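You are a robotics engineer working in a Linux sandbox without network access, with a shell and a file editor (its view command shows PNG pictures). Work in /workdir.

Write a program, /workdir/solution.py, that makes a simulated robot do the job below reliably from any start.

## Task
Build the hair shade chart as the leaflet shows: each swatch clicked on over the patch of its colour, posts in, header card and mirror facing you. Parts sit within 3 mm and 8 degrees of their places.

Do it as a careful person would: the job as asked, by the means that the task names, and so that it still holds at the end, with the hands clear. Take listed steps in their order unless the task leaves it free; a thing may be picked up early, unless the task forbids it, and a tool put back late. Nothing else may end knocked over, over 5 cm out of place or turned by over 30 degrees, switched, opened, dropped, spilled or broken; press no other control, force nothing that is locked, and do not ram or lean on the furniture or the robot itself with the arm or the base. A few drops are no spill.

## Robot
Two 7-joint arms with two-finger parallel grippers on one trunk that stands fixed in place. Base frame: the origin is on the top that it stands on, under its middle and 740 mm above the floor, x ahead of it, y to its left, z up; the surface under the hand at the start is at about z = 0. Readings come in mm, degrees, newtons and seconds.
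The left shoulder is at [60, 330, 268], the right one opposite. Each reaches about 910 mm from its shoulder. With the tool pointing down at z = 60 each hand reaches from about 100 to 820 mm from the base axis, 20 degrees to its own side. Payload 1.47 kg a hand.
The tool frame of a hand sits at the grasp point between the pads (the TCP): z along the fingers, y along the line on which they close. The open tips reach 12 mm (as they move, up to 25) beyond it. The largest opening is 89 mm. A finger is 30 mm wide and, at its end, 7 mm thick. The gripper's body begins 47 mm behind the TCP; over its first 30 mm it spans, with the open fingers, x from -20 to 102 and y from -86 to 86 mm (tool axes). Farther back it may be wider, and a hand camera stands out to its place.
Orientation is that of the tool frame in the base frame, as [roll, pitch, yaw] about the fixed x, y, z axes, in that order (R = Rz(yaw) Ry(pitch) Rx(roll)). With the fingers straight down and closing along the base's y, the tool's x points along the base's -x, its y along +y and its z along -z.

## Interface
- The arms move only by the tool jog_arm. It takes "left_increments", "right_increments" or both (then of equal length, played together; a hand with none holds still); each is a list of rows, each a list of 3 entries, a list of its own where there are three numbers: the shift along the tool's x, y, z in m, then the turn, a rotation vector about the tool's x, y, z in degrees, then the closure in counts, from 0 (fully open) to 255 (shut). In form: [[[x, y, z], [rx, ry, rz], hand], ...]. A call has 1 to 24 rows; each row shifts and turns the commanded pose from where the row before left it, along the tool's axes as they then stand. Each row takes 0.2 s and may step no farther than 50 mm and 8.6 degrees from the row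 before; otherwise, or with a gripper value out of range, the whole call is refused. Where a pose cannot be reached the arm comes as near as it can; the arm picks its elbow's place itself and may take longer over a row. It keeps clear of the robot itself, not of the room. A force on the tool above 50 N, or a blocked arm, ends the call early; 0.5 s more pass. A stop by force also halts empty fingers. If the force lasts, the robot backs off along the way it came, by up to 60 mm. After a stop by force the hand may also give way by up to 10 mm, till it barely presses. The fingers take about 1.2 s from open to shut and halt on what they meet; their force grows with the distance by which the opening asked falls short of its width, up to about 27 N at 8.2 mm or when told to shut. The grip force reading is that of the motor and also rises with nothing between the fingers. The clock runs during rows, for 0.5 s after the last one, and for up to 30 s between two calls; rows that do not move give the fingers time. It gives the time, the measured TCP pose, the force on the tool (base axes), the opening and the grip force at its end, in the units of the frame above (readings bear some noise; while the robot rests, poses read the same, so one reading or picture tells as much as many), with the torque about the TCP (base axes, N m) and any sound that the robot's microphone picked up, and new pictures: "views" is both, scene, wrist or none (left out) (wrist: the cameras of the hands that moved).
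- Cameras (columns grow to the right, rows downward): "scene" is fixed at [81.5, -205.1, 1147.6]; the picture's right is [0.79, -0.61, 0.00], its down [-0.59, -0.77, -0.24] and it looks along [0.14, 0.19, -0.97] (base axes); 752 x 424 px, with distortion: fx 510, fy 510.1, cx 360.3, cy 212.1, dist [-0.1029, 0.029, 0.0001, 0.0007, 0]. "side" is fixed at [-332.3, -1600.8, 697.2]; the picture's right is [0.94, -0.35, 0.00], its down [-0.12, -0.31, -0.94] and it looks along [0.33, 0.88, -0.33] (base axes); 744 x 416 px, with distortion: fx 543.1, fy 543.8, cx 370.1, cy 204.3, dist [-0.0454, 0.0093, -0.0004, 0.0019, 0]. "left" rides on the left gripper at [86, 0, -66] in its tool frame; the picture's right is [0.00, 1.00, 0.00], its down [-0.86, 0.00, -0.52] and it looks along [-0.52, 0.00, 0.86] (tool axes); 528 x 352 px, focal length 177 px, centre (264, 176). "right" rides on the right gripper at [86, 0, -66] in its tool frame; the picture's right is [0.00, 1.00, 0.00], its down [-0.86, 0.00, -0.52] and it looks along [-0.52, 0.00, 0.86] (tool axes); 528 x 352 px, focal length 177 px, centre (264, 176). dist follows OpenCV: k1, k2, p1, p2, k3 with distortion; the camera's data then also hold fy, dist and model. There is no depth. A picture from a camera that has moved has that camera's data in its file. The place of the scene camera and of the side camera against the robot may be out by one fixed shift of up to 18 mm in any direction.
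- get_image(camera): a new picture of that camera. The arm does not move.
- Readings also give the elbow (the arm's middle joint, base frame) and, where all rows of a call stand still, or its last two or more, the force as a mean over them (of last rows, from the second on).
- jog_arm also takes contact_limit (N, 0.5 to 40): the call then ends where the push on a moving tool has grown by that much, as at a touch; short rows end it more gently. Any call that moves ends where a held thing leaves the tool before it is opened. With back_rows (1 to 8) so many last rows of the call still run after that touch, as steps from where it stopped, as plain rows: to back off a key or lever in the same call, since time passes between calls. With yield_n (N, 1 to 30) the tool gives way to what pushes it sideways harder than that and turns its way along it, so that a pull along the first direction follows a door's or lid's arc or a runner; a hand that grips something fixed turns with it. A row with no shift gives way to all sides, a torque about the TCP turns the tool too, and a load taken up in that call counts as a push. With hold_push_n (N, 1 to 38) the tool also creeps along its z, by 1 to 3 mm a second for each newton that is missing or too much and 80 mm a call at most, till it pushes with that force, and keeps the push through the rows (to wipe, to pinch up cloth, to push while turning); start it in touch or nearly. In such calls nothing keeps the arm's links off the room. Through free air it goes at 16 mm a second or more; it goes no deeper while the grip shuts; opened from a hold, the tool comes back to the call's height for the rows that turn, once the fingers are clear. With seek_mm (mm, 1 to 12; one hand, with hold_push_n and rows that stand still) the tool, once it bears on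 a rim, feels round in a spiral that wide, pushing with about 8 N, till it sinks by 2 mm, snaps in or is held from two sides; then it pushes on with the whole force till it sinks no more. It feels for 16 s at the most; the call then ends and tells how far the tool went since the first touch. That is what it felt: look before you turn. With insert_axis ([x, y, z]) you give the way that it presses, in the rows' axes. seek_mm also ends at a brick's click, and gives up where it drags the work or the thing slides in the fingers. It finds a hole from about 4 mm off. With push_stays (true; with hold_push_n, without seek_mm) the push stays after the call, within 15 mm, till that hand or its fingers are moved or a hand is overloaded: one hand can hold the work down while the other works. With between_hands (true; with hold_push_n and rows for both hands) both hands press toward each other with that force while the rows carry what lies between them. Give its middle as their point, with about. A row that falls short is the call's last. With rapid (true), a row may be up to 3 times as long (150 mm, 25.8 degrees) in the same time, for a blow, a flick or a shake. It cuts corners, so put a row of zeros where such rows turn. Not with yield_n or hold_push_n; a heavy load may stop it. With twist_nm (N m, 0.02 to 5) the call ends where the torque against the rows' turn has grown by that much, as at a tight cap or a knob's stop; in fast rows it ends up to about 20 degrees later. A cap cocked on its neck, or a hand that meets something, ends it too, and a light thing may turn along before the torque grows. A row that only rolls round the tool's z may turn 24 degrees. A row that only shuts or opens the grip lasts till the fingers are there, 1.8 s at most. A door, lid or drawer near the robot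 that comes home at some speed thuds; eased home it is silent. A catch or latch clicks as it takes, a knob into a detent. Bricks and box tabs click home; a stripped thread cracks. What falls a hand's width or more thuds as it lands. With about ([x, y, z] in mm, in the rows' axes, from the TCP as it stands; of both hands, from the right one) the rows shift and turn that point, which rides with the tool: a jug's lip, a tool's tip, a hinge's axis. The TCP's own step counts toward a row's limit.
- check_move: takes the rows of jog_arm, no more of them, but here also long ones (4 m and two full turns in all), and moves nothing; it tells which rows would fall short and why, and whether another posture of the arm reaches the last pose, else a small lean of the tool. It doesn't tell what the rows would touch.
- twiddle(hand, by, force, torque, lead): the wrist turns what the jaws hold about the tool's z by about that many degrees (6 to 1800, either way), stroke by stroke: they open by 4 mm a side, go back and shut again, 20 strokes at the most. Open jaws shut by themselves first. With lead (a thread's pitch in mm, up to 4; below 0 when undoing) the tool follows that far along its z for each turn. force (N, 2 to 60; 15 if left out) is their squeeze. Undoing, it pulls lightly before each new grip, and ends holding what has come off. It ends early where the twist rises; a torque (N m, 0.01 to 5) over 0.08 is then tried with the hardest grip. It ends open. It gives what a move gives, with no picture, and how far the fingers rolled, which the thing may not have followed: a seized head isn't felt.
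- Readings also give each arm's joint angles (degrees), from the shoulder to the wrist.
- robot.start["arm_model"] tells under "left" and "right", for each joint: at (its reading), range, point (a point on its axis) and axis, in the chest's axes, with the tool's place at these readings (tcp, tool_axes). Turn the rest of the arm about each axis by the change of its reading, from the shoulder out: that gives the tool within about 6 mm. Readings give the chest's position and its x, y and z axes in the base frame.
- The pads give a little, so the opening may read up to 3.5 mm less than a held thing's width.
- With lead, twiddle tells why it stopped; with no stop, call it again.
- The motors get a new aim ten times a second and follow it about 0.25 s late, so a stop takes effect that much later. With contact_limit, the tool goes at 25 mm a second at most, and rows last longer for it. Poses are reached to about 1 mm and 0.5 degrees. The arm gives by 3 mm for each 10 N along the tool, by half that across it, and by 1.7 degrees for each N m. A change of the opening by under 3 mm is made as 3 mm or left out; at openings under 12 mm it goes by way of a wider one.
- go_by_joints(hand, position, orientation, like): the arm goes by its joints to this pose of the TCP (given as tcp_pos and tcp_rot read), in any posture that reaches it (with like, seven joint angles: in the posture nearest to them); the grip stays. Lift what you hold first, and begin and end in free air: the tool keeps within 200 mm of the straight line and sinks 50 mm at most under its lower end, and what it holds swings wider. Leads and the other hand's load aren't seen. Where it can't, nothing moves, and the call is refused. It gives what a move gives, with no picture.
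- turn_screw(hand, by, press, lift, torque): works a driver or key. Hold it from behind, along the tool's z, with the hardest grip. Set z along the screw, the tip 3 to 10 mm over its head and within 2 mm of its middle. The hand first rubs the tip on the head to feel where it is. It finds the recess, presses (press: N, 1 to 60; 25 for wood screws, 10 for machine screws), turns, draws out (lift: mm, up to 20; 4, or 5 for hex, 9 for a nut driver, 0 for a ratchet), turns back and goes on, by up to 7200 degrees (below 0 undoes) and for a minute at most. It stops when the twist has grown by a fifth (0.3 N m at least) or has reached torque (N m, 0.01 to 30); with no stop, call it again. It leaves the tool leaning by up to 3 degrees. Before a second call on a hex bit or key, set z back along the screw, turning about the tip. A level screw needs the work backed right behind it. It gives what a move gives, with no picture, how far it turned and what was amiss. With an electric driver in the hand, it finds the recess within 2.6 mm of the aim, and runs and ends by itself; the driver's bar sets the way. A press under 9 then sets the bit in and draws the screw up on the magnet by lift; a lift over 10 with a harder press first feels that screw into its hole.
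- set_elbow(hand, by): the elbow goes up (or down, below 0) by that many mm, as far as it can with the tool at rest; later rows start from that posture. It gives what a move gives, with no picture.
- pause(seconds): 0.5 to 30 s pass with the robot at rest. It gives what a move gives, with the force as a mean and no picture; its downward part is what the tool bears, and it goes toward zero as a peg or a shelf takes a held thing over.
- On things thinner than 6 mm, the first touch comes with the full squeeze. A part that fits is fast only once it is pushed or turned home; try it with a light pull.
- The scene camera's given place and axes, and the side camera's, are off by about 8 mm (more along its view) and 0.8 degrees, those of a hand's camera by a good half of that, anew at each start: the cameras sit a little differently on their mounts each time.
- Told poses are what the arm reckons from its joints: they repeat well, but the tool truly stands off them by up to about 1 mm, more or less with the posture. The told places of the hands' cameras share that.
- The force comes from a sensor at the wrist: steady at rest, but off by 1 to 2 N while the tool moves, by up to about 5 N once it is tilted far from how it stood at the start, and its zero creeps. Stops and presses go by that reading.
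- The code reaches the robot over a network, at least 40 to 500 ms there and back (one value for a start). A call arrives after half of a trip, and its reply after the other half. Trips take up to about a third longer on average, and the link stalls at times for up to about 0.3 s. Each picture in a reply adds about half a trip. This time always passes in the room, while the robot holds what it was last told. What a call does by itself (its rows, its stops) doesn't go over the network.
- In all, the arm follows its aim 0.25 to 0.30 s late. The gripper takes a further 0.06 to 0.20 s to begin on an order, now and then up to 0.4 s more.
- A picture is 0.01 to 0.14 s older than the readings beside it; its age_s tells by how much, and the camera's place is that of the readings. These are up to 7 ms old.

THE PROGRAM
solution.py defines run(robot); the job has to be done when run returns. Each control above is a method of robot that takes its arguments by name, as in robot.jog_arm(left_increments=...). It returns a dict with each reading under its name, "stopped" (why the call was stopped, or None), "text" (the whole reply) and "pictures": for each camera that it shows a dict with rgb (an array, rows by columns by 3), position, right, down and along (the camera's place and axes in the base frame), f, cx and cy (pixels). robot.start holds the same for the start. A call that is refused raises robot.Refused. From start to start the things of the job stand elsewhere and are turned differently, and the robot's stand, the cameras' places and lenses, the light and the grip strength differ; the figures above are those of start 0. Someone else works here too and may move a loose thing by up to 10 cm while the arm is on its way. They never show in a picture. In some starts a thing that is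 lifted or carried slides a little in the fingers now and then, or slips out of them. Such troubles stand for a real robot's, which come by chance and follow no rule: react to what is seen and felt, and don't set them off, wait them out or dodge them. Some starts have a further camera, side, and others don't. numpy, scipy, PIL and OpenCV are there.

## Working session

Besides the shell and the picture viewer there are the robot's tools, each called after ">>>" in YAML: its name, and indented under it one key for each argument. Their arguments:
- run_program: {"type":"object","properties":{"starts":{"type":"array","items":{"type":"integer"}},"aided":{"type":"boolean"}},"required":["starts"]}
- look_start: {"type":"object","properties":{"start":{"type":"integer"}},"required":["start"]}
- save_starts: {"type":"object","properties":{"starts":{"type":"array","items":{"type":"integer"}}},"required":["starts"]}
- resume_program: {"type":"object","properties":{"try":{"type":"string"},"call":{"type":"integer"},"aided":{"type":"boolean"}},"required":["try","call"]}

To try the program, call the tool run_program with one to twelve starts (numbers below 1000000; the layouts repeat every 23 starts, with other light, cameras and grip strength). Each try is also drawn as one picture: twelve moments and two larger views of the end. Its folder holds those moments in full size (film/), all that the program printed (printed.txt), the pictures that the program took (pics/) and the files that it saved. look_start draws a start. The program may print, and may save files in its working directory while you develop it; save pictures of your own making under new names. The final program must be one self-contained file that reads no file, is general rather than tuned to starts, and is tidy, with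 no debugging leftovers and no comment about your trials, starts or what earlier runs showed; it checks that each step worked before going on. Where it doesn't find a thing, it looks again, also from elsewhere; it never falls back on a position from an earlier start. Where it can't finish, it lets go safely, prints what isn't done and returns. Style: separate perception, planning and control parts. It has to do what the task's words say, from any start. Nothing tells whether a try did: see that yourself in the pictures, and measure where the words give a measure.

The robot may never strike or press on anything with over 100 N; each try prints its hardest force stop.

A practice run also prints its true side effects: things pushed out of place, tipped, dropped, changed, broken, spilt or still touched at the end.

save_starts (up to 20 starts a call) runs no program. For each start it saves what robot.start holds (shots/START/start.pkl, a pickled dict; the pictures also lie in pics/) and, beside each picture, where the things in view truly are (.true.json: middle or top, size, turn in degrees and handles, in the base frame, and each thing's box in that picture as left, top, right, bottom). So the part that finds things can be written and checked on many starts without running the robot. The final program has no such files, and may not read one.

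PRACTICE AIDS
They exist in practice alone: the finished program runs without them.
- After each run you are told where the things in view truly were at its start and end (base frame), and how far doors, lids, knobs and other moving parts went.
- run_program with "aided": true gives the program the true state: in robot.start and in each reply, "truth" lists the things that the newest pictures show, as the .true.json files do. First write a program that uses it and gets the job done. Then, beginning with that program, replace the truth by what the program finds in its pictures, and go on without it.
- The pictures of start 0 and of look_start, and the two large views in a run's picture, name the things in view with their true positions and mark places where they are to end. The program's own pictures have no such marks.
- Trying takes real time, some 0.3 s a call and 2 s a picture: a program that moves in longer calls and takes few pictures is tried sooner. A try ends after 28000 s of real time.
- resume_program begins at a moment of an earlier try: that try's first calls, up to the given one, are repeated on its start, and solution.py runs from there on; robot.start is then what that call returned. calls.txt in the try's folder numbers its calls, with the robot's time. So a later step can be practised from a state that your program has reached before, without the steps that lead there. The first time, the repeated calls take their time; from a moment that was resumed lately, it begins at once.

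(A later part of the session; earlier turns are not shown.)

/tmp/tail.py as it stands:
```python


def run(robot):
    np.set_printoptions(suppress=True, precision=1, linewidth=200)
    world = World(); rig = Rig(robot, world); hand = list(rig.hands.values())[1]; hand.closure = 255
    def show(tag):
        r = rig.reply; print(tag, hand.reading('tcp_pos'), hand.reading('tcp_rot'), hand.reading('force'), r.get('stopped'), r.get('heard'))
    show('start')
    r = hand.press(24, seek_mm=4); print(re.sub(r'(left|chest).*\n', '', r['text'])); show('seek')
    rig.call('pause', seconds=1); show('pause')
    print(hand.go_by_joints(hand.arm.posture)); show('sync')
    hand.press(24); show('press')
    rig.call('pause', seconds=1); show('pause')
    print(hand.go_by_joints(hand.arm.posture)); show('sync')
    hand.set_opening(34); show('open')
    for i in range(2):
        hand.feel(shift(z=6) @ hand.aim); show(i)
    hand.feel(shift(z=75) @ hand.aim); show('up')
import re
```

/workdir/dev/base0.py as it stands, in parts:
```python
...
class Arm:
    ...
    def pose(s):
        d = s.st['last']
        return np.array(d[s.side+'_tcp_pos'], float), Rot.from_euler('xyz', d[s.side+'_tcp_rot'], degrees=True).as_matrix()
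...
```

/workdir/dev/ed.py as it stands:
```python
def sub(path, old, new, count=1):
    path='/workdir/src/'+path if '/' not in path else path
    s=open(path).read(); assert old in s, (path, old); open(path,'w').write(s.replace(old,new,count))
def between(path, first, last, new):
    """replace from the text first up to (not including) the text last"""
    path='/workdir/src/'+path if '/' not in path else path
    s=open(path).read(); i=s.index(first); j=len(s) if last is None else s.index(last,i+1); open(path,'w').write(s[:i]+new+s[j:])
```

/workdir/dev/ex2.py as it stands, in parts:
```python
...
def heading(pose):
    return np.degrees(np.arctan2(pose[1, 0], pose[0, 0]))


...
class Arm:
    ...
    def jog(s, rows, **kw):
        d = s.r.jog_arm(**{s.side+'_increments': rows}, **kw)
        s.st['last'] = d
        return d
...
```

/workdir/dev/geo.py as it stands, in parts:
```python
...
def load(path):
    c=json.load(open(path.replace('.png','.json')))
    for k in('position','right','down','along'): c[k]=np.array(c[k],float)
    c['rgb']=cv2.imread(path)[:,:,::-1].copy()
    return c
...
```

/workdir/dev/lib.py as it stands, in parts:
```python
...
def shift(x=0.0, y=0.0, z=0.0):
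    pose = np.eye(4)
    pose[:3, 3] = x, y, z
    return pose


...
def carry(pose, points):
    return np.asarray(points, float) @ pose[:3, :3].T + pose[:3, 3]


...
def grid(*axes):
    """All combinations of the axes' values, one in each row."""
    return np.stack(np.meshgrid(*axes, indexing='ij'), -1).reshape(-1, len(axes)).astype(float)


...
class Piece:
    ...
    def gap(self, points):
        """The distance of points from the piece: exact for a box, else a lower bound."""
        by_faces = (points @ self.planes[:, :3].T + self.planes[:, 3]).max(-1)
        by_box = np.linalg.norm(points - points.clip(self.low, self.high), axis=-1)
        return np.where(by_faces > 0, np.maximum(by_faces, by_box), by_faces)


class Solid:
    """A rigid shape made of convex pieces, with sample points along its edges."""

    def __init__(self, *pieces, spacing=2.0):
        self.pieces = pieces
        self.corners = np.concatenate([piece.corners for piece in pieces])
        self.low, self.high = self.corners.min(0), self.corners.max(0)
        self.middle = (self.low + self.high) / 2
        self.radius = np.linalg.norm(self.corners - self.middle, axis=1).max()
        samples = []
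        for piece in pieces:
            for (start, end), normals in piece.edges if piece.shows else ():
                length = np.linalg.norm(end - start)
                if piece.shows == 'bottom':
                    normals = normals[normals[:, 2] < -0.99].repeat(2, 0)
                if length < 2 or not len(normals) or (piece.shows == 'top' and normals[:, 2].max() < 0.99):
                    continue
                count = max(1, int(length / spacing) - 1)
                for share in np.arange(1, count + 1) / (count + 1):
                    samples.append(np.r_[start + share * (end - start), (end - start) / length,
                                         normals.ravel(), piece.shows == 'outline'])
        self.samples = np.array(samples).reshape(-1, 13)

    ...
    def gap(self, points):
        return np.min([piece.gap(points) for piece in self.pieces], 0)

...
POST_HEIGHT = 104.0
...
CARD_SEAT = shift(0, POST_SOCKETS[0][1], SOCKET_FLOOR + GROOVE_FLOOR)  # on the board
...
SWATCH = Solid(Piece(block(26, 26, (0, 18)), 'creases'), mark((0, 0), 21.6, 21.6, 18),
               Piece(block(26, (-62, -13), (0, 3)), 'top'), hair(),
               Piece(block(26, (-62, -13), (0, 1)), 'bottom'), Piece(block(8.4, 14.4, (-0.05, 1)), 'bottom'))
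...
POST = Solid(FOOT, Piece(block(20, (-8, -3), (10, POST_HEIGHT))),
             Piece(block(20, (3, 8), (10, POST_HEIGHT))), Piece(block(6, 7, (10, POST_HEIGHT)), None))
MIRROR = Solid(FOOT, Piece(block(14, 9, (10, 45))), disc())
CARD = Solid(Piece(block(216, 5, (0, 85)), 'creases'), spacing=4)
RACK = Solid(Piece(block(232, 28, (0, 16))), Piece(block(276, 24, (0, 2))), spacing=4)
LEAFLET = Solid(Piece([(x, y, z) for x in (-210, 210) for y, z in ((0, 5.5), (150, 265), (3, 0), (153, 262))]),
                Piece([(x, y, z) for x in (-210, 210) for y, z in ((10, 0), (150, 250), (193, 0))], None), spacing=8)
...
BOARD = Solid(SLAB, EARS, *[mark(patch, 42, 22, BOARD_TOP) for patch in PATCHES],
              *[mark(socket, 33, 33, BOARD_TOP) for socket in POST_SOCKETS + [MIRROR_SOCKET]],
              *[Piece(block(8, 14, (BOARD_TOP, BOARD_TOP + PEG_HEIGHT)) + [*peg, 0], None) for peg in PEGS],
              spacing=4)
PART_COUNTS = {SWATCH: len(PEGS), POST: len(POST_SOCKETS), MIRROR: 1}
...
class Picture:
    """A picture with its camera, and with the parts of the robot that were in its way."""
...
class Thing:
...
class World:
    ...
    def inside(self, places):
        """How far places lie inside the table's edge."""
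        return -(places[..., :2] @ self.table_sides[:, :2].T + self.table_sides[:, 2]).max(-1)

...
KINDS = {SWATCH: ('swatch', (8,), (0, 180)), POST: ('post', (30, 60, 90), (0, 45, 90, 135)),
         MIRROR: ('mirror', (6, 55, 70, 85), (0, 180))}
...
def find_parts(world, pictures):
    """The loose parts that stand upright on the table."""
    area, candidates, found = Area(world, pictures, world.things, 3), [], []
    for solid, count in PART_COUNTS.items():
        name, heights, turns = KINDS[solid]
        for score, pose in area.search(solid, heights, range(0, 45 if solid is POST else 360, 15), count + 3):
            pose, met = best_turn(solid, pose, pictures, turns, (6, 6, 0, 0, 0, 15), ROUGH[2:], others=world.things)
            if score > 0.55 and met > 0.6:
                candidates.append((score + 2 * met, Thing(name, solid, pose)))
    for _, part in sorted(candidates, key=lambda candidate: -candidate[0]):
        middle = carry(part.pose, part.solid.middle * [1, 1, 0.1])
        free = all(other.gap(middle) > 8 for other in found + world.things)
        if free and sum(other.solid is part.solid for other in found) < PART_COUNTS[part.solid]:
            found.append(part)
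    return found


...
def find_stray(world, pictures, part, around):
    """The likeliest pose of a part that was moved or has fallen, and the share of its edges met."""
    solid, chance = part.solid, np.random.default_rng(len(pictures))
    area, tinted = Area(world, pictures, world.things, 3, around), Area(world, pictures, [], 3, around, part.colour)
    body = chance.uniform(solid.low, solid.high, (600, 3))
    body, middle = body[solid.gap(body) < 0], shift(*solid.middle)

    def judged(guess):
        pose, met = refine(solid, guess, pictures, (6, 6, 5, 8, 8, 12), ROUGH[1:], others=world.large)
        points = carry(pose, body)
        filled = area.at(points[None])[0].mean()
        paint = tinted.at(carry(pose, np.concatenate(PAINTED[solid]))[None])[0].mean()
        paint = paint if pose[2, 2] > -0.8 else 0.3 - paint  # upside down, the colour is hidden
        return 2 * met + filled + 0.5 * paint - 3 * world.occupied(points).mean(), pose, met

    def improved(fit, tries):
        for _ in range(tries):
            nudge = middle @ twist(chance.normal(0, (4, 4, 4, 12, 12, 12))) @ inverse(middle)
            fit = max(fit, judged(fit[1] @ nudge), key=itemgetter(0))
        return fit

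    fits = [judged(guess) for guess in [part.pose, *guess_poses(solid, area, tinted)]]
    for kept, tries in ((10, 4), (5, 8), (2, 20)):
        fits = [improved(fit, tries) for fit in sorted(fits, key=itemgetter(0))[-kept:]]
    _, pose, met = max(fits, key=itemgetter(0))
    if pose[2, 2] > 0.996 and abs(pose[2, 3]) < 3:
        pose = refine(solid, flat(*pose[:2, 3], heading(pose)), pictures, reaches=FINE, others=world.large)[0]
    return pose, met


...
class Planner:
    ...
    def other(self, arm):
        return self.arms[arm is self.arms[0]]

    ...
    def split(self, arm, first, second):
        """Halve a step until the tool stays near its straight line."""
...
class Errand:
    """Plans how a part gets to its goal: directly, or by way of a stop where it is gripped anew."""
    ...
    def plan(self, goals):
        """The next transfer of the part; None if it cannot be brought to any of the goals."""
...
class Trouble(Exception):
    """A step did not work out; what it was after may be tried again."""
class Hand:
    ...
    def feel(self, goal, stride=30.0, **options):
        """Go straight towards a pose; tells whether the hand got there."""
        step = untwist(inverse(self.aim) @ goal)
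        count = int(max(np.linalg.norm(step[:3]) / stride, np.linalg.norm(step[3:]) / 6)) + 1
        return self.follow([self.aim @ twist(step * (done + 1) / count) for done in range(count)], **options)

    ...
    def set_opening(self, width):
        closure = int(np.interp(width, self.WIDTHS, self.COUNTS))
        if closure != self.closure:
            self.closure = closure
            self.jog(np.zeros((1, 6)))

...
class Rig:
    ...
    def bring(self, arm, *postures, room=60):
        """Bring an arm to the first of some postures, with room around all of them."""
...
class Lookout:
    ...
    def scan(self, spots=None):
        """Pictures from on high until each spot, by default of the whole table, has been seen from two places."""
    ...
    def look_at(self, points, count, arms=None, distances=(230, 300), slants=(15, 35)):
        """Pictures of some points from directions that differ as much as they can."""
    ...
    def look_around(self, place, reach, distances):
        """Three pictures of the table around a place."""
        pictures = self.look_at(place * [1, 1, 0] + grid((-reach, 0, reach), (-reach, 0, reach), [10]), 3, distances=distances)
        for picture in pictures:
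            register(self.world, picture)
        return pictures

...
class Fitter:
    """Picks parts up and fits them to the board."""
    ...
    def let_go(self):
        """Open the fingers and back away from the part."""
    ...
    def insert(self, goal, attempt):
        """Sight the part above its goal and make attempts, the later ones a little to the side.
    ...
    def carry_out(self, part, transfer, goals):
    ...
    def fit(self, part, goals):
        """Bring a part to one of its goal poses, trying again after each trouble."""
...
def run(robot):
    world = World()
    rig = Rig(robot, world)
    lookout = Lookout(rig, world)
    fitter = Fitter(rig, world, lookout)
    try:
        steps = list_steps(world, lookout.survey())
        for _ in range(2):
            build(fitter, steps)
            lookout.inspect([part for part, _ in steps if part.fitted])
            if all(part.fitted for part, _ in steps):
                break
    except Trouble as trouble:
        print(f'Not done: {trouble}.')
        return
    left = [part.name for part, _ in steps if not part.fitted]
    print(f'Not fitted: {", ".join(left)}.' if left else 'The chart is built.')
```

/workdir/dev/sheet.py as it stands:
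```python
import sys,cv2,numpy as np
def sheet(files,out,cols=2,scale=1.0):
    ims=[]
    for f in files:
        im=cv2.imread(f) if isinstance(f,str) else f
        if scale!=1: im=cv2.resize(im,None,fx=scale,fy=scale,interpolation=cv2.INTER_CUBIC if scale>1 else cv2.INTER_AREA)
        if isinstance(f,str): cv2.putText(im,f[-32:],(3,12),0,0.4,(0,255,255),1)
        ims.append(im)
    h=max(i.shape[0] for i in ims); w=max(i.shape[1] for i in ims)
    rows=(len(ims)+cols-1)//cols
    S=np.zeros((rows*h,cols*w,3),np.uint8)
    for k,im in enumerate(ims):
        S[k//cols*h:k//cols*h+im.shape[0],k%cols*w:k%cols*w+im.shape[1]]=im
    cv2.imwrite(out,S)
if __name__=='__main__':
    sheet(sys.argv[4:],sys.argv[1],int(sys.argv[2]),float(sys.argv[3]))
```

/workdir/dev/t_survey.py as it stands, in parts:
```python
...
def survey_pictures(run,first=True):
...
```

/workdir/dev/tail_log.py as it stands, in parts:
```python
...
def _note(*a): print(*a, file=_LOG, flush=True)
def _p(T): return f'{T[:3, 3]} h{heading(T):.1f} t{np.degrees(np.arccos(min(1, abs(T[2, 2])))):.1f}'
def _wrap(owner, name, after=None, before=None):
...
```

```bash
cd /workdir && python - <<'EOF'
import glob,re
rows=[]; runs=0
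for f in sorted(glob.glob('runs/0*/log.txt')):
    L=open(f).read().split('\n')
    if not any(l.startswith('cpu') for l in L) or any('DEV' in l for l in L): continue
    if not any(l.startswith('parts') for l in L): continue
    runs+=1; plan=None; k=0
    for i,l in enumerate(L):
        if l.startswith('PLAN'): plan=l; k+=1; i0=i
        if 'held thing left' in l:
            n=sum(1 for x in L[i0:i] if x.startswith('  #'))
            print(f.split('/')[1],k,plan[5:28],'| step',n,re.sub(r' F .* w ',' w ',l)[:70])
print(runs)
EOF
```

```text
017_start4 7 swatch for patch 3 [272 | step 10   #149 289s go l [374.9  80.9  98.6] w 0.0   stopped (left hand): the 
019_start13 7 swatch for patch 6 [318 | step 9   #181 374s jo l [287.2 135.9  79.3] w 0.0 {'contact_limit': 5.0}  row
022_start16 1 swatch for patch 1 [ 48 | step 8   #52 95s go r [375.1  89.7  98.6] w 0.0   stopped (right hand): the h
022_start18 3 swatch for patch 3 [ 33 | step 8   #81 176s go r [371.  -10.3  98.6] w 0.0  [ -8. -12.   1.  16.  -0.  
023_start18 8 swatch for patch 8 [ 37 | step 10   #188 399s go l [ 382.9 -236.4  114.9] w 0.0  [  7.  47.   0. -71.  -
023_start22 2 swatch for patch 3 [ 41 | step 8   #71 142s go r [322.7 131.2 101.5] w 0.0   stopped (right hand): the 
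023_start22 8 swatch for patch 7 [536 | step 8   #281 559s go l [490.9 291.6 126.8] w 0.0  [-40.  15.   1. -15.   8. 
025_start108 3 swatch for patch 3 [ 26 | step 10   #103 209s go l [370.9 -33.  101.9] w 0.0   stopped (left hand): the 
025_start108 4 swatch for patch 3 [358 | step 7   #128 270s go r [332.6 -28.6  99.9] w 0.0  [-32.  -2.   3.   3. -10. 
025_start108 12 post [ 358.  -185.9     | step 10   #269 599s jo r [437.3 101.4 145.2] w 0.0   row 1: the held thing lef
025_start111 4 swatch for patch 3 [ 29 | step 7   #133 307s go l [374.7 -19.7  98.1] w 0.0   stopped (left hand): the 
025_start111 14 post [ 196.9 -427.2     | step 11   #300 688s go l [ 421.7 -166.3  143. ] w 0.0  [  3.   3.  -3.  -2.   
028_start108 4 swatch for patch 4 [378 | step 7   #110 220s go l [409.4 280.  141.3] w 0.0   stopped (left hand): the 
028_start108 8 swatch for patch 7 [221 | step 7   #178 354s jo r [221.  191.8  80.4] w 0.0   row 4: the held thing lef
028_start17 5 swatch for patch 5 [ 14 | step 8   #130 287s jo l [ 169.5 -305.9   83. ] w 0.0   row 4: the held thing 
029_start11 11 swatch for patch 8 [253 | step 8   #231 474s go r [281.2 108.9  97.4] w 0.0  [ 0. -3. -1.  4.  0. -2. 3
029_start112 1 swatch for patch 1 [ 28 | step 9   #66 135s go l [282.1  89.3 102.9] w 0.0   stopped (left hand): the h
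029_start115 3 swatch for patch 2 [244 | step 11   #93 223s jo r [375.4  36.   76.8] w 0.0 {'contact_limit': 5.0}  row 
029_start116 6 swatch for patch 5 [ 14 | step 8   #138 334s jo l [ 147.4 -151.3   80.5] w 0.0   row 4: the held thing 
029_start116 13 header card [470.3 310. | step 11   #264 610s go l [436.8  -9.8 227.8] w 0.0   stopped (left hand): the 
029_start117 9 swatch for patch 8 [ 19 | step 6   #190 455s jo l [ 184.  -243.4   61.6] w 0.0   row 3: the held thing 
029_start119 7 swatch for patch 6 [122 | step 11   #176 369s go r [292.8 136.5 212.2] w 0.0   stopped (right hand): the
029_start9 5 swatch for patch 5 [ 30 | step 7   #145 316s go r [328.7 -78.5  98.5] w 0.0  [ -30.  -39.    0.   53.  
029_start9 7 swatch for patch 6 [216 | step 8   #185 402s jo r [196.4 326.1  60.9] w 0.0   row 3: the held thing lef
029_start9 8 swatch for patch 6 [217 | step 7   #206 459s jo r [201.3 320.3  59.5] w 0.0   row 3: the held thing lef
029_start9 9 swatch for patch 6 [218 | step 8   #227 515s jo r [198.8 323.   62.5] w 0.0   row 3: the held thing lef
029_start9 10 swatch for patch 6 [219 | step 8   #249 573s jo r [196.  327.4  61.4] w 0.0   row 3: the held thing lef
029_start9 12 swatch for patch 6 [220 | step 8   #287 680s jo r [195.8 326.4  60.7] w 0.0   row 3: the held thing lef
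029_start9 13 swatch for patch 6 [221 | step 8   #307 738s jo r [199.4 324.5  59.9] w 0.0   row 3: the held thing lef
029_start9 14 swatch for patch 6 [222 | step 8   #327 792s jo r [198.2 326.3  61.9] w 0.0   row 3: the held thing lef
029_start9 15 swatch for patch 6 [222 | step 7   #346 845s jo r [202.4 322.4  59. ] w 0.0   row 3: the held thing lef
029_start9 16 swatch for patch 6 [223 | step 8   #367 907s jo r [198.3 325.2  61.1] w 0.0   row 3: the held thing lef
029_start9 17 swatch for patch 6 [224 | step 8   #387 967s jo r [202.4 321.8  59. ] w 0.0   row 3: the held thing lef
66
```

```bash
cd /workdir && grep -n -A60 "PLAN header card" runs/029_start116/log.txt | cut -c1-150 | head -75; cat dev/t_card.py; grep -n "def sheet" -A10 dev/tlib.py
```

```text
370:PLAN header card [470.3 310.3   4. ] h-89.9 t5.7 left grip 5 lean 5 0  cost 1.0 = g0.0 p0.0 q0.0 -> [437.   -9.2  41.5] h-89.9 t0.0
371-  #253 585s jo l [ 310.1 -121.4  233.4] F [ 0.1 -0.3  0.3] T [0.03, 0.04, 0.05] w 32.5    
372-  #254 587s go l [ 249.1 -121.5  293.5] F [-0.2 -0.5  0. ] T [0.08, -0.02, 0.06] w 32.5    
373-  #255 589s go l [146.7  92.5 629.7] F [-0.1 -0.2 -0.4] T [0.01, -0.02, 0.03] w 32.5    
374-  #256 593s go r [ 447.6 -261.1  395.7] F [0.  0.5 0.5] T [-0.1, 0.02, 0.0] w 24.1    
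375-  #257 595s go l [396.6  88.9 410.1] F [-0.4 -0.1 -0.1] T [0.0, -0.07, 0.04] w 32.5    
376-  #258 597s go l [455.6 310.6 147. ] F [-0.2  0.  -0.5] T [0.02, -0.04, 0.02] w 32.5    
377-  #259 picture 63 left [454.  404.6 220.2]
378-     fit [-0.  -0.1 -0.   0.9  0.  -0.2] 0.0
379-  #260 599s jo l [453.5 310.  147. ] F [-0.3  0.1 -0.4] T [0.01, -0.05, 0.02] w 32.5    
380-  #261 603s jo l [460.2 310.3  84.6] F [-0.3  0.1 -0.3] T [0.01, -0.06, 0.01] w 32.5 {'contact_limit': 5.0}   
381-  #262 605s jo l [458.1 309.9  83.7] F [-3.8 -0.8  0.4] T [0.15, 0.22, 0.05] w 5.3    
382-  #263 607s jo l [460.6 310.4 189.5] F [-0.3 -0.1 -0.7] T [0.03, -0.05, 0.01] w 4.8    
383-  #264 610s go l [436.8  -9.8 227.8] F [-0.3 -0.1 -0.6] T [0.03, -0.04, 0.02] w 0.0   stopped (left hand): the held thing left the tool; the comma
384-TROUBLE the left arm was stopped on its way
385-TROUBLE the header card slipped out
386-TROUBLE the header card slipped out
387-  #265 611s jo l [436.9  -9.4 227.6] F [-0.3 -0.1 -0.5] T [0.03, -0.04, 0.02] w 16.0    
388-  #266 613s jo l [436.7  -9.3 287.5] F [-0.2 -0.1 -0.5] T [0.02, -0.04, 0.01] w 16.0    
389-SEARCH ['header card']
390-  #267 615s jo l [436.7  -9.2 287.2] F [-0.3 -0.1 -0.6] T [0.01, -0.04, 0.01] w 88.8    
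391-  #268 620s go l [466.6 190.2 237.9] F [-0.2  0.1 -0.4] T [0.04, -0.02, -0.01] w 88.8    
392-  #269 picture 64 left [462.4  71.2 240.5]
393-  #270 624s go l [526.8 417.1 238.4] F [-0.2 -0.1 -0.9] T [-0.04, 0.02, 0.02] w 88.8    
394-  #271 picture 65 left [591.3 517.1 241.1]
395-  #272 626s jo r [ 447.7 -261.5  395.4] F [-0.2  0.6  0.6] T [-0.12, -0.01, 0.0] w 88.8    
396-  #273 629s go l [309.4 285.9 629.9] F [ 0.  -0.1 -0.2] T [0.04, -0.02, 0.02] w 88.8    
397-  #274 633s go r [345.6 311.5 238.6] F [ 0.8 -0.8  0.5] T [0.08, 0.16, 0.08] w 88.8    
398-  #275 picture 66 right [241.1 316.4 238.5]
399-CARD False
400-  #276 636s go l [310.  374.7 629.4] F [ 0.2  0.  -0.2] T [0.03, 0.02, 0.02] w 88.8    
401-  #277 638s go r [376.5  96.1 275.9] F [0.8 0.4 1.8] T [0.07, 0.17, -0.07] w 88.8    
402-  #278 picture 67 right [328.5 187.7 275.9]
403-  #279 642s go r [542.  -70.1 276.5] F [-0.1  0.1 -0.2] T [-0.02, 0.01, 0.01] w 88.8    
404-  #280 picture 68 right [ 627.7 -126.7  276.2]
405-  #281 646s go r [ 310.1 -373.4  630.5] F [ 0.8 -0.1  0.6] T [0.0, 0.16, -0.01] w 88.8    
406-  #282 649s go l [331.7 -70.1 275.5] F [ 0.3 -0.1 -0.3] T [0.04, 0.0, 0.03] w 88.8    
407-  #283 picture 69 left [ 227.6 -125.2  278.3]
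408-CARD [440.5  -3.   41.6] h88.7 t5.8
409:PLAN header card [440.5  -3.   41.6] h88.7 t5.8 right grip 5 lean 5 0  cost 5.0 = g0.0 p0.0 q3.8 -> [437.   -9.2  41.5] h-89.9 t0.0
410-  #284 653s jo r [ 310.2 -373.3  630.3] F [ 0.7 -0.3  0.7] T [0.04, 0.16, 0.01] w 31.6    
411-  #285 655s go l [146.6  92.2 630.3] F [ 0.1 -1.1 -0.3] T [0.11, 0.01, 0.02] w 88.8    
412-  #286 659s go r [426.3  -2.5 181.7] F [0.3 0.3 0.6] T [-0.06, 0.07, 0.0] w 31.6    
413-  #287 picture 70 right [412.1 -84.8 243. ]
414-     fit [ 0.  0.  0. -0. -0. -0.] 0.0
415-  #288 661s jo r [426.5  -2.6 181.8] F [0.4 0.  0.3] T [-0.01, 0.08, 0.01] w 31.6    
416-  #289 665s jo r [433.4  -3.1 125.7] F [0.1 0.2 1.8] T [-0.08, 0.02, -0.01] w 31.6 {'contact_limit': 5.0}  row 2: the force on the tool changed by
417-  #290 667s jo r [432.9  -2.6 128.1] F [ 0.7 -1.1  4.4] T [-0.02, 0.03, -0.01] w 0.0    
418-TROUBLE the fingers did not close on the header card
419-TROUBLE the header card slipped out
420-TROUBLE the header card slipped out
421-  #291 669s jo r [432.7  -2.6 128.2] F [0.  0.2 0.3] T [-0.05, 0.02, 0.0] w 16.0    
422-  #292 670s jo r [425.8  -2.7 185.5] F [-0.1  0.2  0.3] T [-0.04, 0.0, -0.01] w 16.0    
423-SEARCH ['header card']
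424-  #293 673s jo r [425.8  -2.8 184.8] F [-0.2  0.1  0.5] T [-0.03, -0.02, 0.0] w 88.5    
425-  #294 675s go r [466.6 190.2 238.2] F [-0.1 -1.  -0.8] T [0.18, 0.0, -0.01] w 88.5    
426-  #295 picture 71 right [460.6  86.8 238.5]
427-  #296 679s go r [ 447.9 -261.7  395.8] F [0.3 0.4 0.3] T [-0.08, 0.05, 0.0] w 88.5    
428-  #297 681s go l [417.7 122.8 460.8] F [ 0.1  0.3 -1. ] T [-0.06, 0.03, 0.01] w 88.8    
429-  #298 683s go l [527.4 417.5 237.7] F [ 0.  -0.1 -0.9] T [-0.03, 0.05, 0.01] w 88.8    
430-  #299 picture 72 left [591.6 518.1 240.6]
431-  #300 687s go l [309.5 286.1 629.6] F [ 0.1  0.  -0.1] T [0.02, 0.01, 0.01] w 88.8    
432-  #301 691s go r [345.3 311.3 238.2] F [ 0.4 -1.   1. ] T [0.11, 0.15, 0.1] w 88.5    
433-  #302 picture 73 right [241.  316.4 238. ]
434-CARD False
435-  #303 695s go l [309.2 373.7 630.3] F [ 0.1  0.  -0.2] T [0.02, 0.01, 0.01] w 88.8    
436-  #304 697s go r [376.   96.2 275.8] F [0.6 0.4 1.8] T [0.08, 0.16, -0.07] w 88.5    
437-  #305 picture 74 right [327.2 187.7 275.3]
438-  #306 701s go r [542.1 -69.4 275.5] F [-0.5 -0.1  0.1] T [-0.02, -0.06, -0.02] w 88.5    
439-  #307 picture 75 right [ 627.9 -125.6  275.2]
440-  #308 706s go r [ 311.2 -373.1  630.2] F [ 0.7 -0.5  0.9] T [0.06, 0.16, 0.02] w 88.5    
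441-  #309 709s go l [332.5 -69.6 275.6] F [ 0.2 -0.1  0.2] T [0.03, 0.05, 0.01] w 88.8  [-11.  -0.  11.   0.  -1.   0.   0.]  
442-  #310 picture 76 left [ 228.1 -123.9  278.1]
443-CARD [445.3  -3.5  41.6] h-90.6 t1.3
444:PLAN header card [445.3  -3.5  41.6] h-90.6 t1.3 right grip 5 lean 1 0  cost 11.7 = g0.0 p0.0 q10.4 -> [437.   -9.2  41.5] h-89.9 t0.0
from tlib import *
import os
def load(run):
    s=int(run.split('start')[1]); log=open(f'/workdir/runs/{run}/log.txt').read()
    head=log.split('PLAN')[0]; n=int(re.findall(r'picture (\d+)',head)[-1])+1
    raw=pickle.load(open(f'/workdir/runs/{run}/pictures.pkl','rb'))
    errs={a[1]:a[4] for a in raw if a[1]}
    P=[Picture(*a[:4],errs[a[1]]) for a in raw[:n] if a[1]]
    card=[T for n_,T in truth(s) if n_=='card'][0]
    pose,met=max((refine(CARD, card @ shift(y=aside) @ turn(x=lean), P, (4, 2, 0, 4, 0, 1), frame=card) for aside, lean in grid((-2, 2), (-6, 0, 6))), key=lambda fit: fit[1])
    return P,pose,met
def face(p,card):
    g=grid(np.arange(85,-1,-1.),[-2.5],np.arange(-108,108,1.))[:,::-1].reshape(86,-1,3)
    px=p.project(carry(card,g)); return p.sample(p.rgb,px),p.shows(px)
if __name__=='__main__':
    out=[]
    for run in sorted(os.listdir('/workdir/runs')):
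        if run[:3] not in ('019','022','023','024','025') or not os.path.exists(f'/workdir/runs/{run}/pictures.pkl'): continue
        P,pose,met=load(run)
        for back in (0,1):
            c=pose@turn(z=180*back)
            for i,p in enumerate(P):
                v=carry(inverse(c),p.eye)-CARD.middle
                if unit(v)[1]<-0.15:
                    im,sh=face(p,c)
                    if sh.mean()>0.4: out.append(dict(run=run,i=i,back=back,dist=np.linalg.norm(v),cos=-unit(v)[1],v=v,im=im,shown=sh))
        print(run,round(met,2),[(o['back'],int(o['dist']),round(o['cos'],2)) for o in out if o['run']==run],flush=True)
    pickle.dump(out,open('/tmp/faces.pkl','wb'))
```

```bash
cd /workdir && cat > /tmp/t.py <<'EOF'
import sys; sys.path.insert(0,'/workdir/dev')
from tlib import *
raw=pickle.load(open('/workdir/runs/029_start116/pictures.pkl','rb'))
ims=[]
for i in (63,67,68,69):
    p=Picture(*raw[i]); ims.append(p.rgb[:,:,::-1].astype(np.uint8))
sheet([cv2.resize(i,None,fx=1.4,fy=1.4) for i in ims],'/tmp/s.png',2)
EOF
python /tmp/t.py; cat dev/tlib.py
```

```text
import sys,pickle,json,glob,time,re; sys.path.insert(0,'/workdir/dev')
from lib import *
from sheet import sheet
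np.set_printoptions(suppress=True,precision=2,linewidth=200)
def truth(s):
    th={}
    for f in glob.glob(f'/workdir/shots/{s%23}/pics/*.true.json'):
        for t in json.load(open(f))['things']: th[t['name']+str(t['centre'])]=t
    if s%23==12: th['x']=dict(name='silver hair swatch',centre=[32,434,9],yaw=-20)
    out=[]
    for t in th.values():
        n=t['name']; T=flat(*t['centre'][:2],t['yaw'])
        if 'swatch' in n: out.append((n.split()[0],T@shift(y=24.5)))
        elif 'post' in n: out.append(('post',T))
        elif 'mirror' in n: out.append(('mirror',T@shift(y=-5.5)))
        elif 'card' in n: out.append(('card',T@shift(z=4)))
        elif 'leaflet' in n: out.append(('leaflet',T@shift(y=-96)))
        else: out.append(('carton',T))
    return out
def pics(run): return [Picture(*a) for a in pickle.load(open(f'/workdir/runs/{run}/pictures.pkl','rb'))]
def err(T,U,sym=360):
    d=inverse(U)@T; return np.r_[d[:3,3],(heading(d)+sym/2)%sym-sym/2].round(1)
def draw(p,things,S=2,gamma=.7):
    im=cv2.resize(((p.rgb[:,:,::-1]/255.)**gamma*255).astype(np.uint8),None,fx=S,fy=S,interpolation=cv2.INTER_CUBIC)
    for solid,pose in things:
        P,_=solid.seen_edges(carry(inverse(pose),p.eye)); uv=p.project(carry(pose,P)); uv=uv[p.shows(uv)]
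        for u,v in (uv+.5)*S: im[int(v),int(u)]=(0,255,255)
    return im
```

View /tmp/s.png

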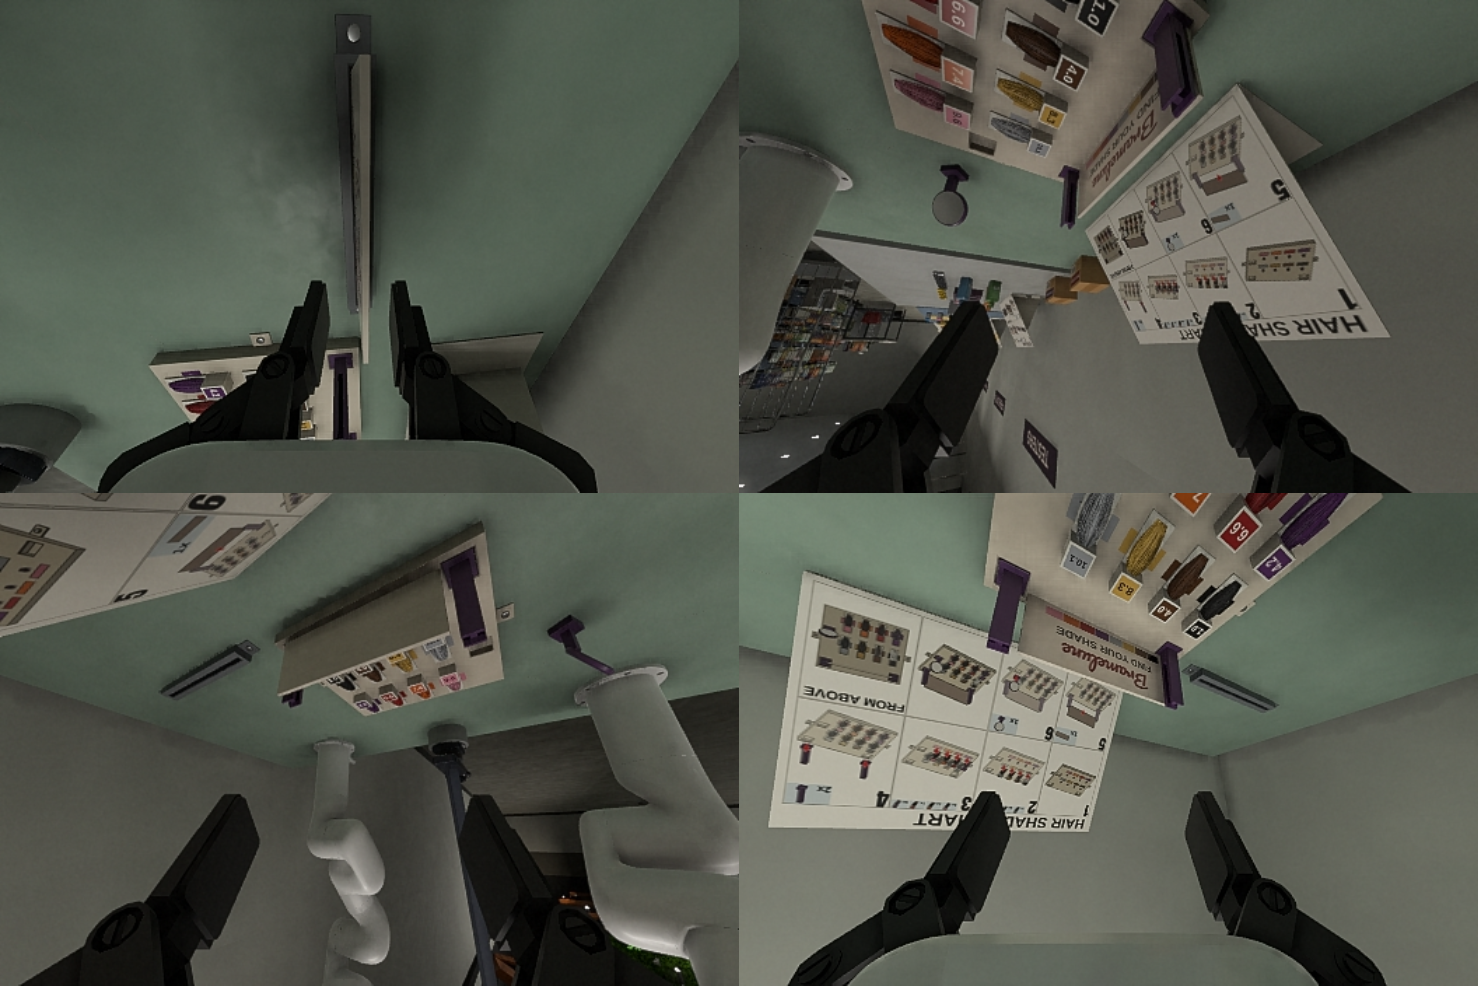

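```bash
cd /workdir && cat dev/tail_slip.py dev/build.sh dev/t_recover.py; cat > /tmp/e.py <<'EOF'
import sys; sys.path.insert(0,'/workdir/dev')
from ed import *
sub('a_head.py',"""        samples = []
        for piece in pieces:
""","""        inside = grid(*np.linspace(self.low, self.high, 11)[1:-1].T)
        self.body, samples = inside[self.gap(inside) < 0], []
        for piece in pieces:
""")
sub('a_head.py','with sample points along its edges."""','with sample points in its body and along its edges."""')
sub('d_xfind.py',"""            if score > 0.55 and met > 0.6:
                candidates.append((score + 2 * met, Thing(name, solid, pose)))
    for _, part in sorted(candidates, key=lambda candidate: -candidate[0]):
        middle = carry(part.pose, part.solid.middle * [1, 1, 0.1])
        free = all(other.gap(middle) > 8 for other in found + world.things)
        if free and sum(other.solid is part.solid for other in found) < PART_COUNTS[part.solid]:
""","""            candidates.append((score + 2 * met, Thing(name, solid, pose)))
    for merit, part in sorted(candidates, key=itemgetter(0), reverse=True):
        free = all((other.gap(carry(part.pose, part.solid.body)) < 1).mean() < 0.05 for other in found + world.things)
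        if merit > 1.75 and free and sum(other.solid is part.solid for other in found) < PART_COUNTS[part.solid]:
""")
sub('d_xfind.py',"""    body = chance.uniform(solid.low, solid.high, (600, 3))
    body, middle = body[solid.gap(body) < 0], shift(*solid.middle)
""","""    middle = shift(*solid.middle)
""")
sub('d_xfind.py',"points = carry(pose, body)","points = carry(pose, solid.body)")
sub('j_job.py',"""    left = [part.name for part, _ in steps if not part.fitted]
""","""    left = [part.name for part, _ in steps if not part.fitted]
    left += [f'a {KINDS[solid][0]} that was not found' for solid, count in PART_COUNTS.items()
             for _ in range(count - sum(part.solid is solid for part, _ in steps))]
""")
EOF
python /tmp/e.py; dev/build.sh dev/tail_log.py; cd dev; python -c "
from lib import *
for s in (SWATCH,POST,MIRROR,CARD): print(len(s.body))"
```

```text
# ---- dev: let some parts fall on purpose on their way, then go on as usual
_lift = Fitter.lift; _seen = []; _chance = []
def _lift2(self):
    _lift(self)
    part, hand = self.part, self.hand
    if not _chance:
        _chance.append(np.random.default_rng(int(abs(self.rig.robot.start['left_tcp_pos'][0]) * 10) + _SEED))
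        _chance.append(set(_chance[0].choice(8, 3, replace=False)) | {_chance[0].choice((8, 9, 11, 12, 12))})
    chance, chosen = _chance
    if part in _seen: return
    _seen.append(part)
    if len(_seen) - 1 not in chosen: return
    transfer = _LAST[0]
    self.rig.bring(transfer.arm, *transfer.place.postures[::-2])
    way = unit(chance.normal(size=2)); spot = chance.normal(size=2) * 35
    if part.solid is not SWATCH: spot = (self.world.board.pose[:2, 3] - transfer.goal[:2, 3]) * 0.5
    hand.feel(shift(*(spot - 50 * way), chance.choice((0, 30, 60, 90))) @ hand.aim)
    hand.closure = int(np.interp(self.grip.release + 10, hand.WIDTHS, hand.COUNTS))
    hand.feel(shift(*100 * way) @ hand.aim, stride=chance.choice((35, 49)))
    hand.feel(shift(*-50 * way, 20) @ hand.aim); hand.set_opening(0)
    _note('DEV DROP', part.name)
    self.check_hold()
Fitter.lift = _lift2
_LAST = [None]; _SEED = 1
_wrap(Errand, 'plan', lambda r, *a: _LAST.__setitem__(0, r))
#!/bin/bash
# usage: dev/build.sh [tail.py]   -> dev/lib.py (library), solution.py (library [+ tail])
cd /workdir; cat src/[a-z]_*.py > dev/lib.py
if [ -n "$1" ]; then cat dev/lib.py "$1" > solution.py; else cp dev/lib.py solution.py; fi
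from cases import *
from fake import Fake
F={i:(T,ok) for i,T,ok in pickle.load(open('/workdir/dev/fallen.pkl','rb'))}
def up(T):
    v=T[2,:3]; k=np.abs(v).argmax(); return ('+' if v[k]>0 else '-')+'xyz'[k]+f'{np.degrees(np.arccos(abs(v[k]))):.0f}@{T[2,3]:.0f}'
def one(c):
    T,ok=F[c['id']]
    if not ok: return None
    w,part=c['world'],c['lost']; s=int(c['id'].split('.')[0])
    rig=Rig(Fake(s,lib),w); part.pose=T; w.things.append(part); out=[]; t=time.time(); done=False
    for leg in range(6):
        tr=Errand(rig.planner,part).plan(c['goals'])
        if tr is None: out.append(up(part.pose)+' NONE'); break
        done=any(tr.goal is g for g in c['goals'])
        l=[np.degrees(np.arccos(-(p@tr.grip.tool)[2,2])) for p in (part.pose,tr.goal)]
        out.append(f'{up(part.pose)} {tr.arm.side[0]}{tr.cost:.0f}(w{tr.grip.width}{"xyz"[np.abs(tr.grip.tool[:3,1]).argmax()]} l{l[0]:.0f}/{l[1]:.0f})')
        part.pose=tr.goal
        if 0.7<part.pose[2,2]<0.9: part.pose=flat(*part.pose[:2,3],heading(part.pose))
        if done: break
    return done,f"{c['id']} {c['key']} {' > '.join(out)} {time.time()-t:.0f}s"
if __name__=='__main__':
    n=m=0
    for r in each(one,sys.argv[1:]):
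        if r: n+=r[0]; m+=1; print(r[1],flush=True)
    print(n,'of',m)
473
265
115
729
```

```bash
cd /workdir && cat > dev/t_parts.py <<'EOF'
from t_survey import *
from multiprocessing import Pool
def one(run):
    cv2.setNumThreads(1)
    try: w,P,T=survey_pictures(run)
    except Exception as e: return run,'ERR',e
    parts=find_parts(w,P); kind=lambda n:n if n in('post','mirror','card','leaflet','carton') else 'swatch'
    bad=[(p.name,p.pose[:2,3].round(),round(heading(p.pose))) for p in parts if not any(kind(n)==p.name and np.linalg.norm(t[:2,3]-p.pose[:2,3])<5 for n,t in T)]
    return run,len(parts),bad
if __name__=='__main__':
    runs=sorted(os.path.basename(os.path.dirname(f)) for f in glob.glob('/workdir/runs/02[2-9]*/pictures.pkl'))
    with Pool(2) as pool:
        for r in pool.imap(one,runs):
            if r[1]!=11 or r[2]: print(r,flush=True)
    print(len(runs))
EOF
time python dev/t_parts.py
```

```text
('025_start105', 11, [('swatch', array([ 97., 455.]), -6)])
56
real	4m9.919s
user	7m34.121s
sys	0m2.402s
```

```bash
cd /workdir && cat > dev/tail_carddrop.py <<'EOF'


# ---- dev: drop the card above its goal or on its way, take pictures and stop
class _Stop(BaseException): pass
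_lift = Fitter.lift; _LAST = [None]
_wrap(Errand, 'plan', lambda r, *a: _LAST.__setitem__(0, r))
def _lift2(self):
    _lift(self)
    part, hand, transfer = self.part, self.hand, _LAST[0]
    if part.solid is not CARD: return
    chance = np.random.default_rng(int(abs(self.rig.robot.start['left_tcp_pos'][0]) * 10))
    self.rig.bring(transfer.arm, *transfer.place.postures[::-2])
    hand.feel(shift(*chance.normal(size=2) * chance.choice((1, 3, 8)), chance.choice((0, 10))) @ hand.aim)
    _note('DEV DROP', part.name, _p(hand.pose @ self.held))
    hand.set_opening(14); hand.jog(np.zeros((4, 6))); hand.set_opening(0)
    self.part.pose = hand.pose @ self.held
    self.let_go()
    w = self.world; w.things.remove(part); w.floor = POST_HEIGHT + 25
    n = len(_PICS)
    P = self.lookout.look_around(carry(part.pose, CARD.middle), 90, (280, 350))
    P += self.lookout.look_at(carry(w.board.pose @ CARD_SEAT, CARD.corners), 3, distances=(300, 380), slants=(35, 50))
    P += self.lookout.scan()
    names = {SWATCH: 'SWATCH', POST: 'POST', MIRROR: 'MIRROR', CARD: 'CARD', BOARD: 'BOARD', RACK: 'RACK', LEAFLET: 'LEAFLET'}
    pack = lambda t: (t.name, names.get(t.solid) or t.solid.corners, t.pose, t.colour, t.fitted)
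    pickle.dump(dict(lost=pack(part), things=[pack(t) for t in w.things], outline=w.outline, first=n, truth=list(_TRUTH)), open('drop.pkl', 'wb'))
    raise Trouble('DEV STOP')
Fitter.lift = _lift2
_build = build
def build(fitter, steps):
    for part, goals in steps:
        if part.solid is CARD:
            fitter.carry_out(part, Errand(fitter.planner, part).plan(goals), goals)
        fitter.fit(part, goals)
EOF
cat dev/tail_log.py dev/tail_carddrop.py > /tmp/tail.py; dev/build.sh /tmp/tail.py; cat dev/cases.py
```

```text
from tlib import *
import lib
def unpack(t):
    name,solid,pose,colour,fitted=t
    return Thing(name,getattr(lib,solid) if isinstance(solid,str) else Solid(Piece(solid,None)),pose,colour,fitted)
NAMES='black brown gold silver purple red orange pink'.split()
def cases(pattern='023_*'):
    for d in sorted(glob.glob(f'/workdir/runs/{pattern}')):
        A=pickle.load(open(d+'/pictures.pkl','rb'))
        for i,c in enumerate(pickle.load(open(d+'/cases.pkl','rb'))):
            w=World(); w.things=[unpack(t) for t in c['things']]; w.board=w.things[0]; w.outline=c['outline']; w.floor=0
            w.table_sides=ConvexHull(w.outline).equations; w.walls=ConvexHull(np.r_[w.outline,[(-450,-560),(-450,560)]]).equations
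            lost=unpack(c['lost']); key=NAMES[int(lost.name[-1])-1] if lost.solid is SWATCH else lost.name
            T=sorted([t for t in c['truth'] if key in t['name']],key=lambda t:(t['centre'][2]>45)*200+np.linalg.norm(np.array(t['centre'][:2])-lost.pose[:2,3]))
            yield dict(id=d.split('start')[1]+'.'+str(i),world=w,lost=lost,key=key,true=T[0] if T else None,args=[A[n] for n in c['pictures']],parts=[unpack(t) for t in c['parts']],goals=c['goals'],survey=A[:16])
def crop(p,things,centre,half=55,S=3,out=200):
    u,v=(p.project(np.array([centre]))[0]+.5)*S; r=int(70*p.lens[0,0]/np.linalg.norm(p.eye-centre)*S)
    return cv2.resize(cv2.getRectSubPix(draw(p,things,S),(2*r,2*r),(float(u),float(v))),(out,out),interpolation=cv2.INTER_AREA)
def grid_image(ims,cols,path):
    ims=ims+[ims[0]*0]*(-len(ims)%cols)
    cv2.imwrite(path,np.vstack([np.hstack(ims[i:i+cols]) for i in range(0,len(ims),cols)]))
ALL=[]
def _one(a): return a[0](ALL[a[1]])
def each(f,ids=None):
    from multiprocessing import Pool
    cv2.setNumThreads(1)
    ALL[:]=[c for c in cases() if not ids or c['id'] in ids or c['key'] in ids]
    with Pool(2) as pool: yield from pool.imap(_one,[(f,i) for i in range(len(ALL))])
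```

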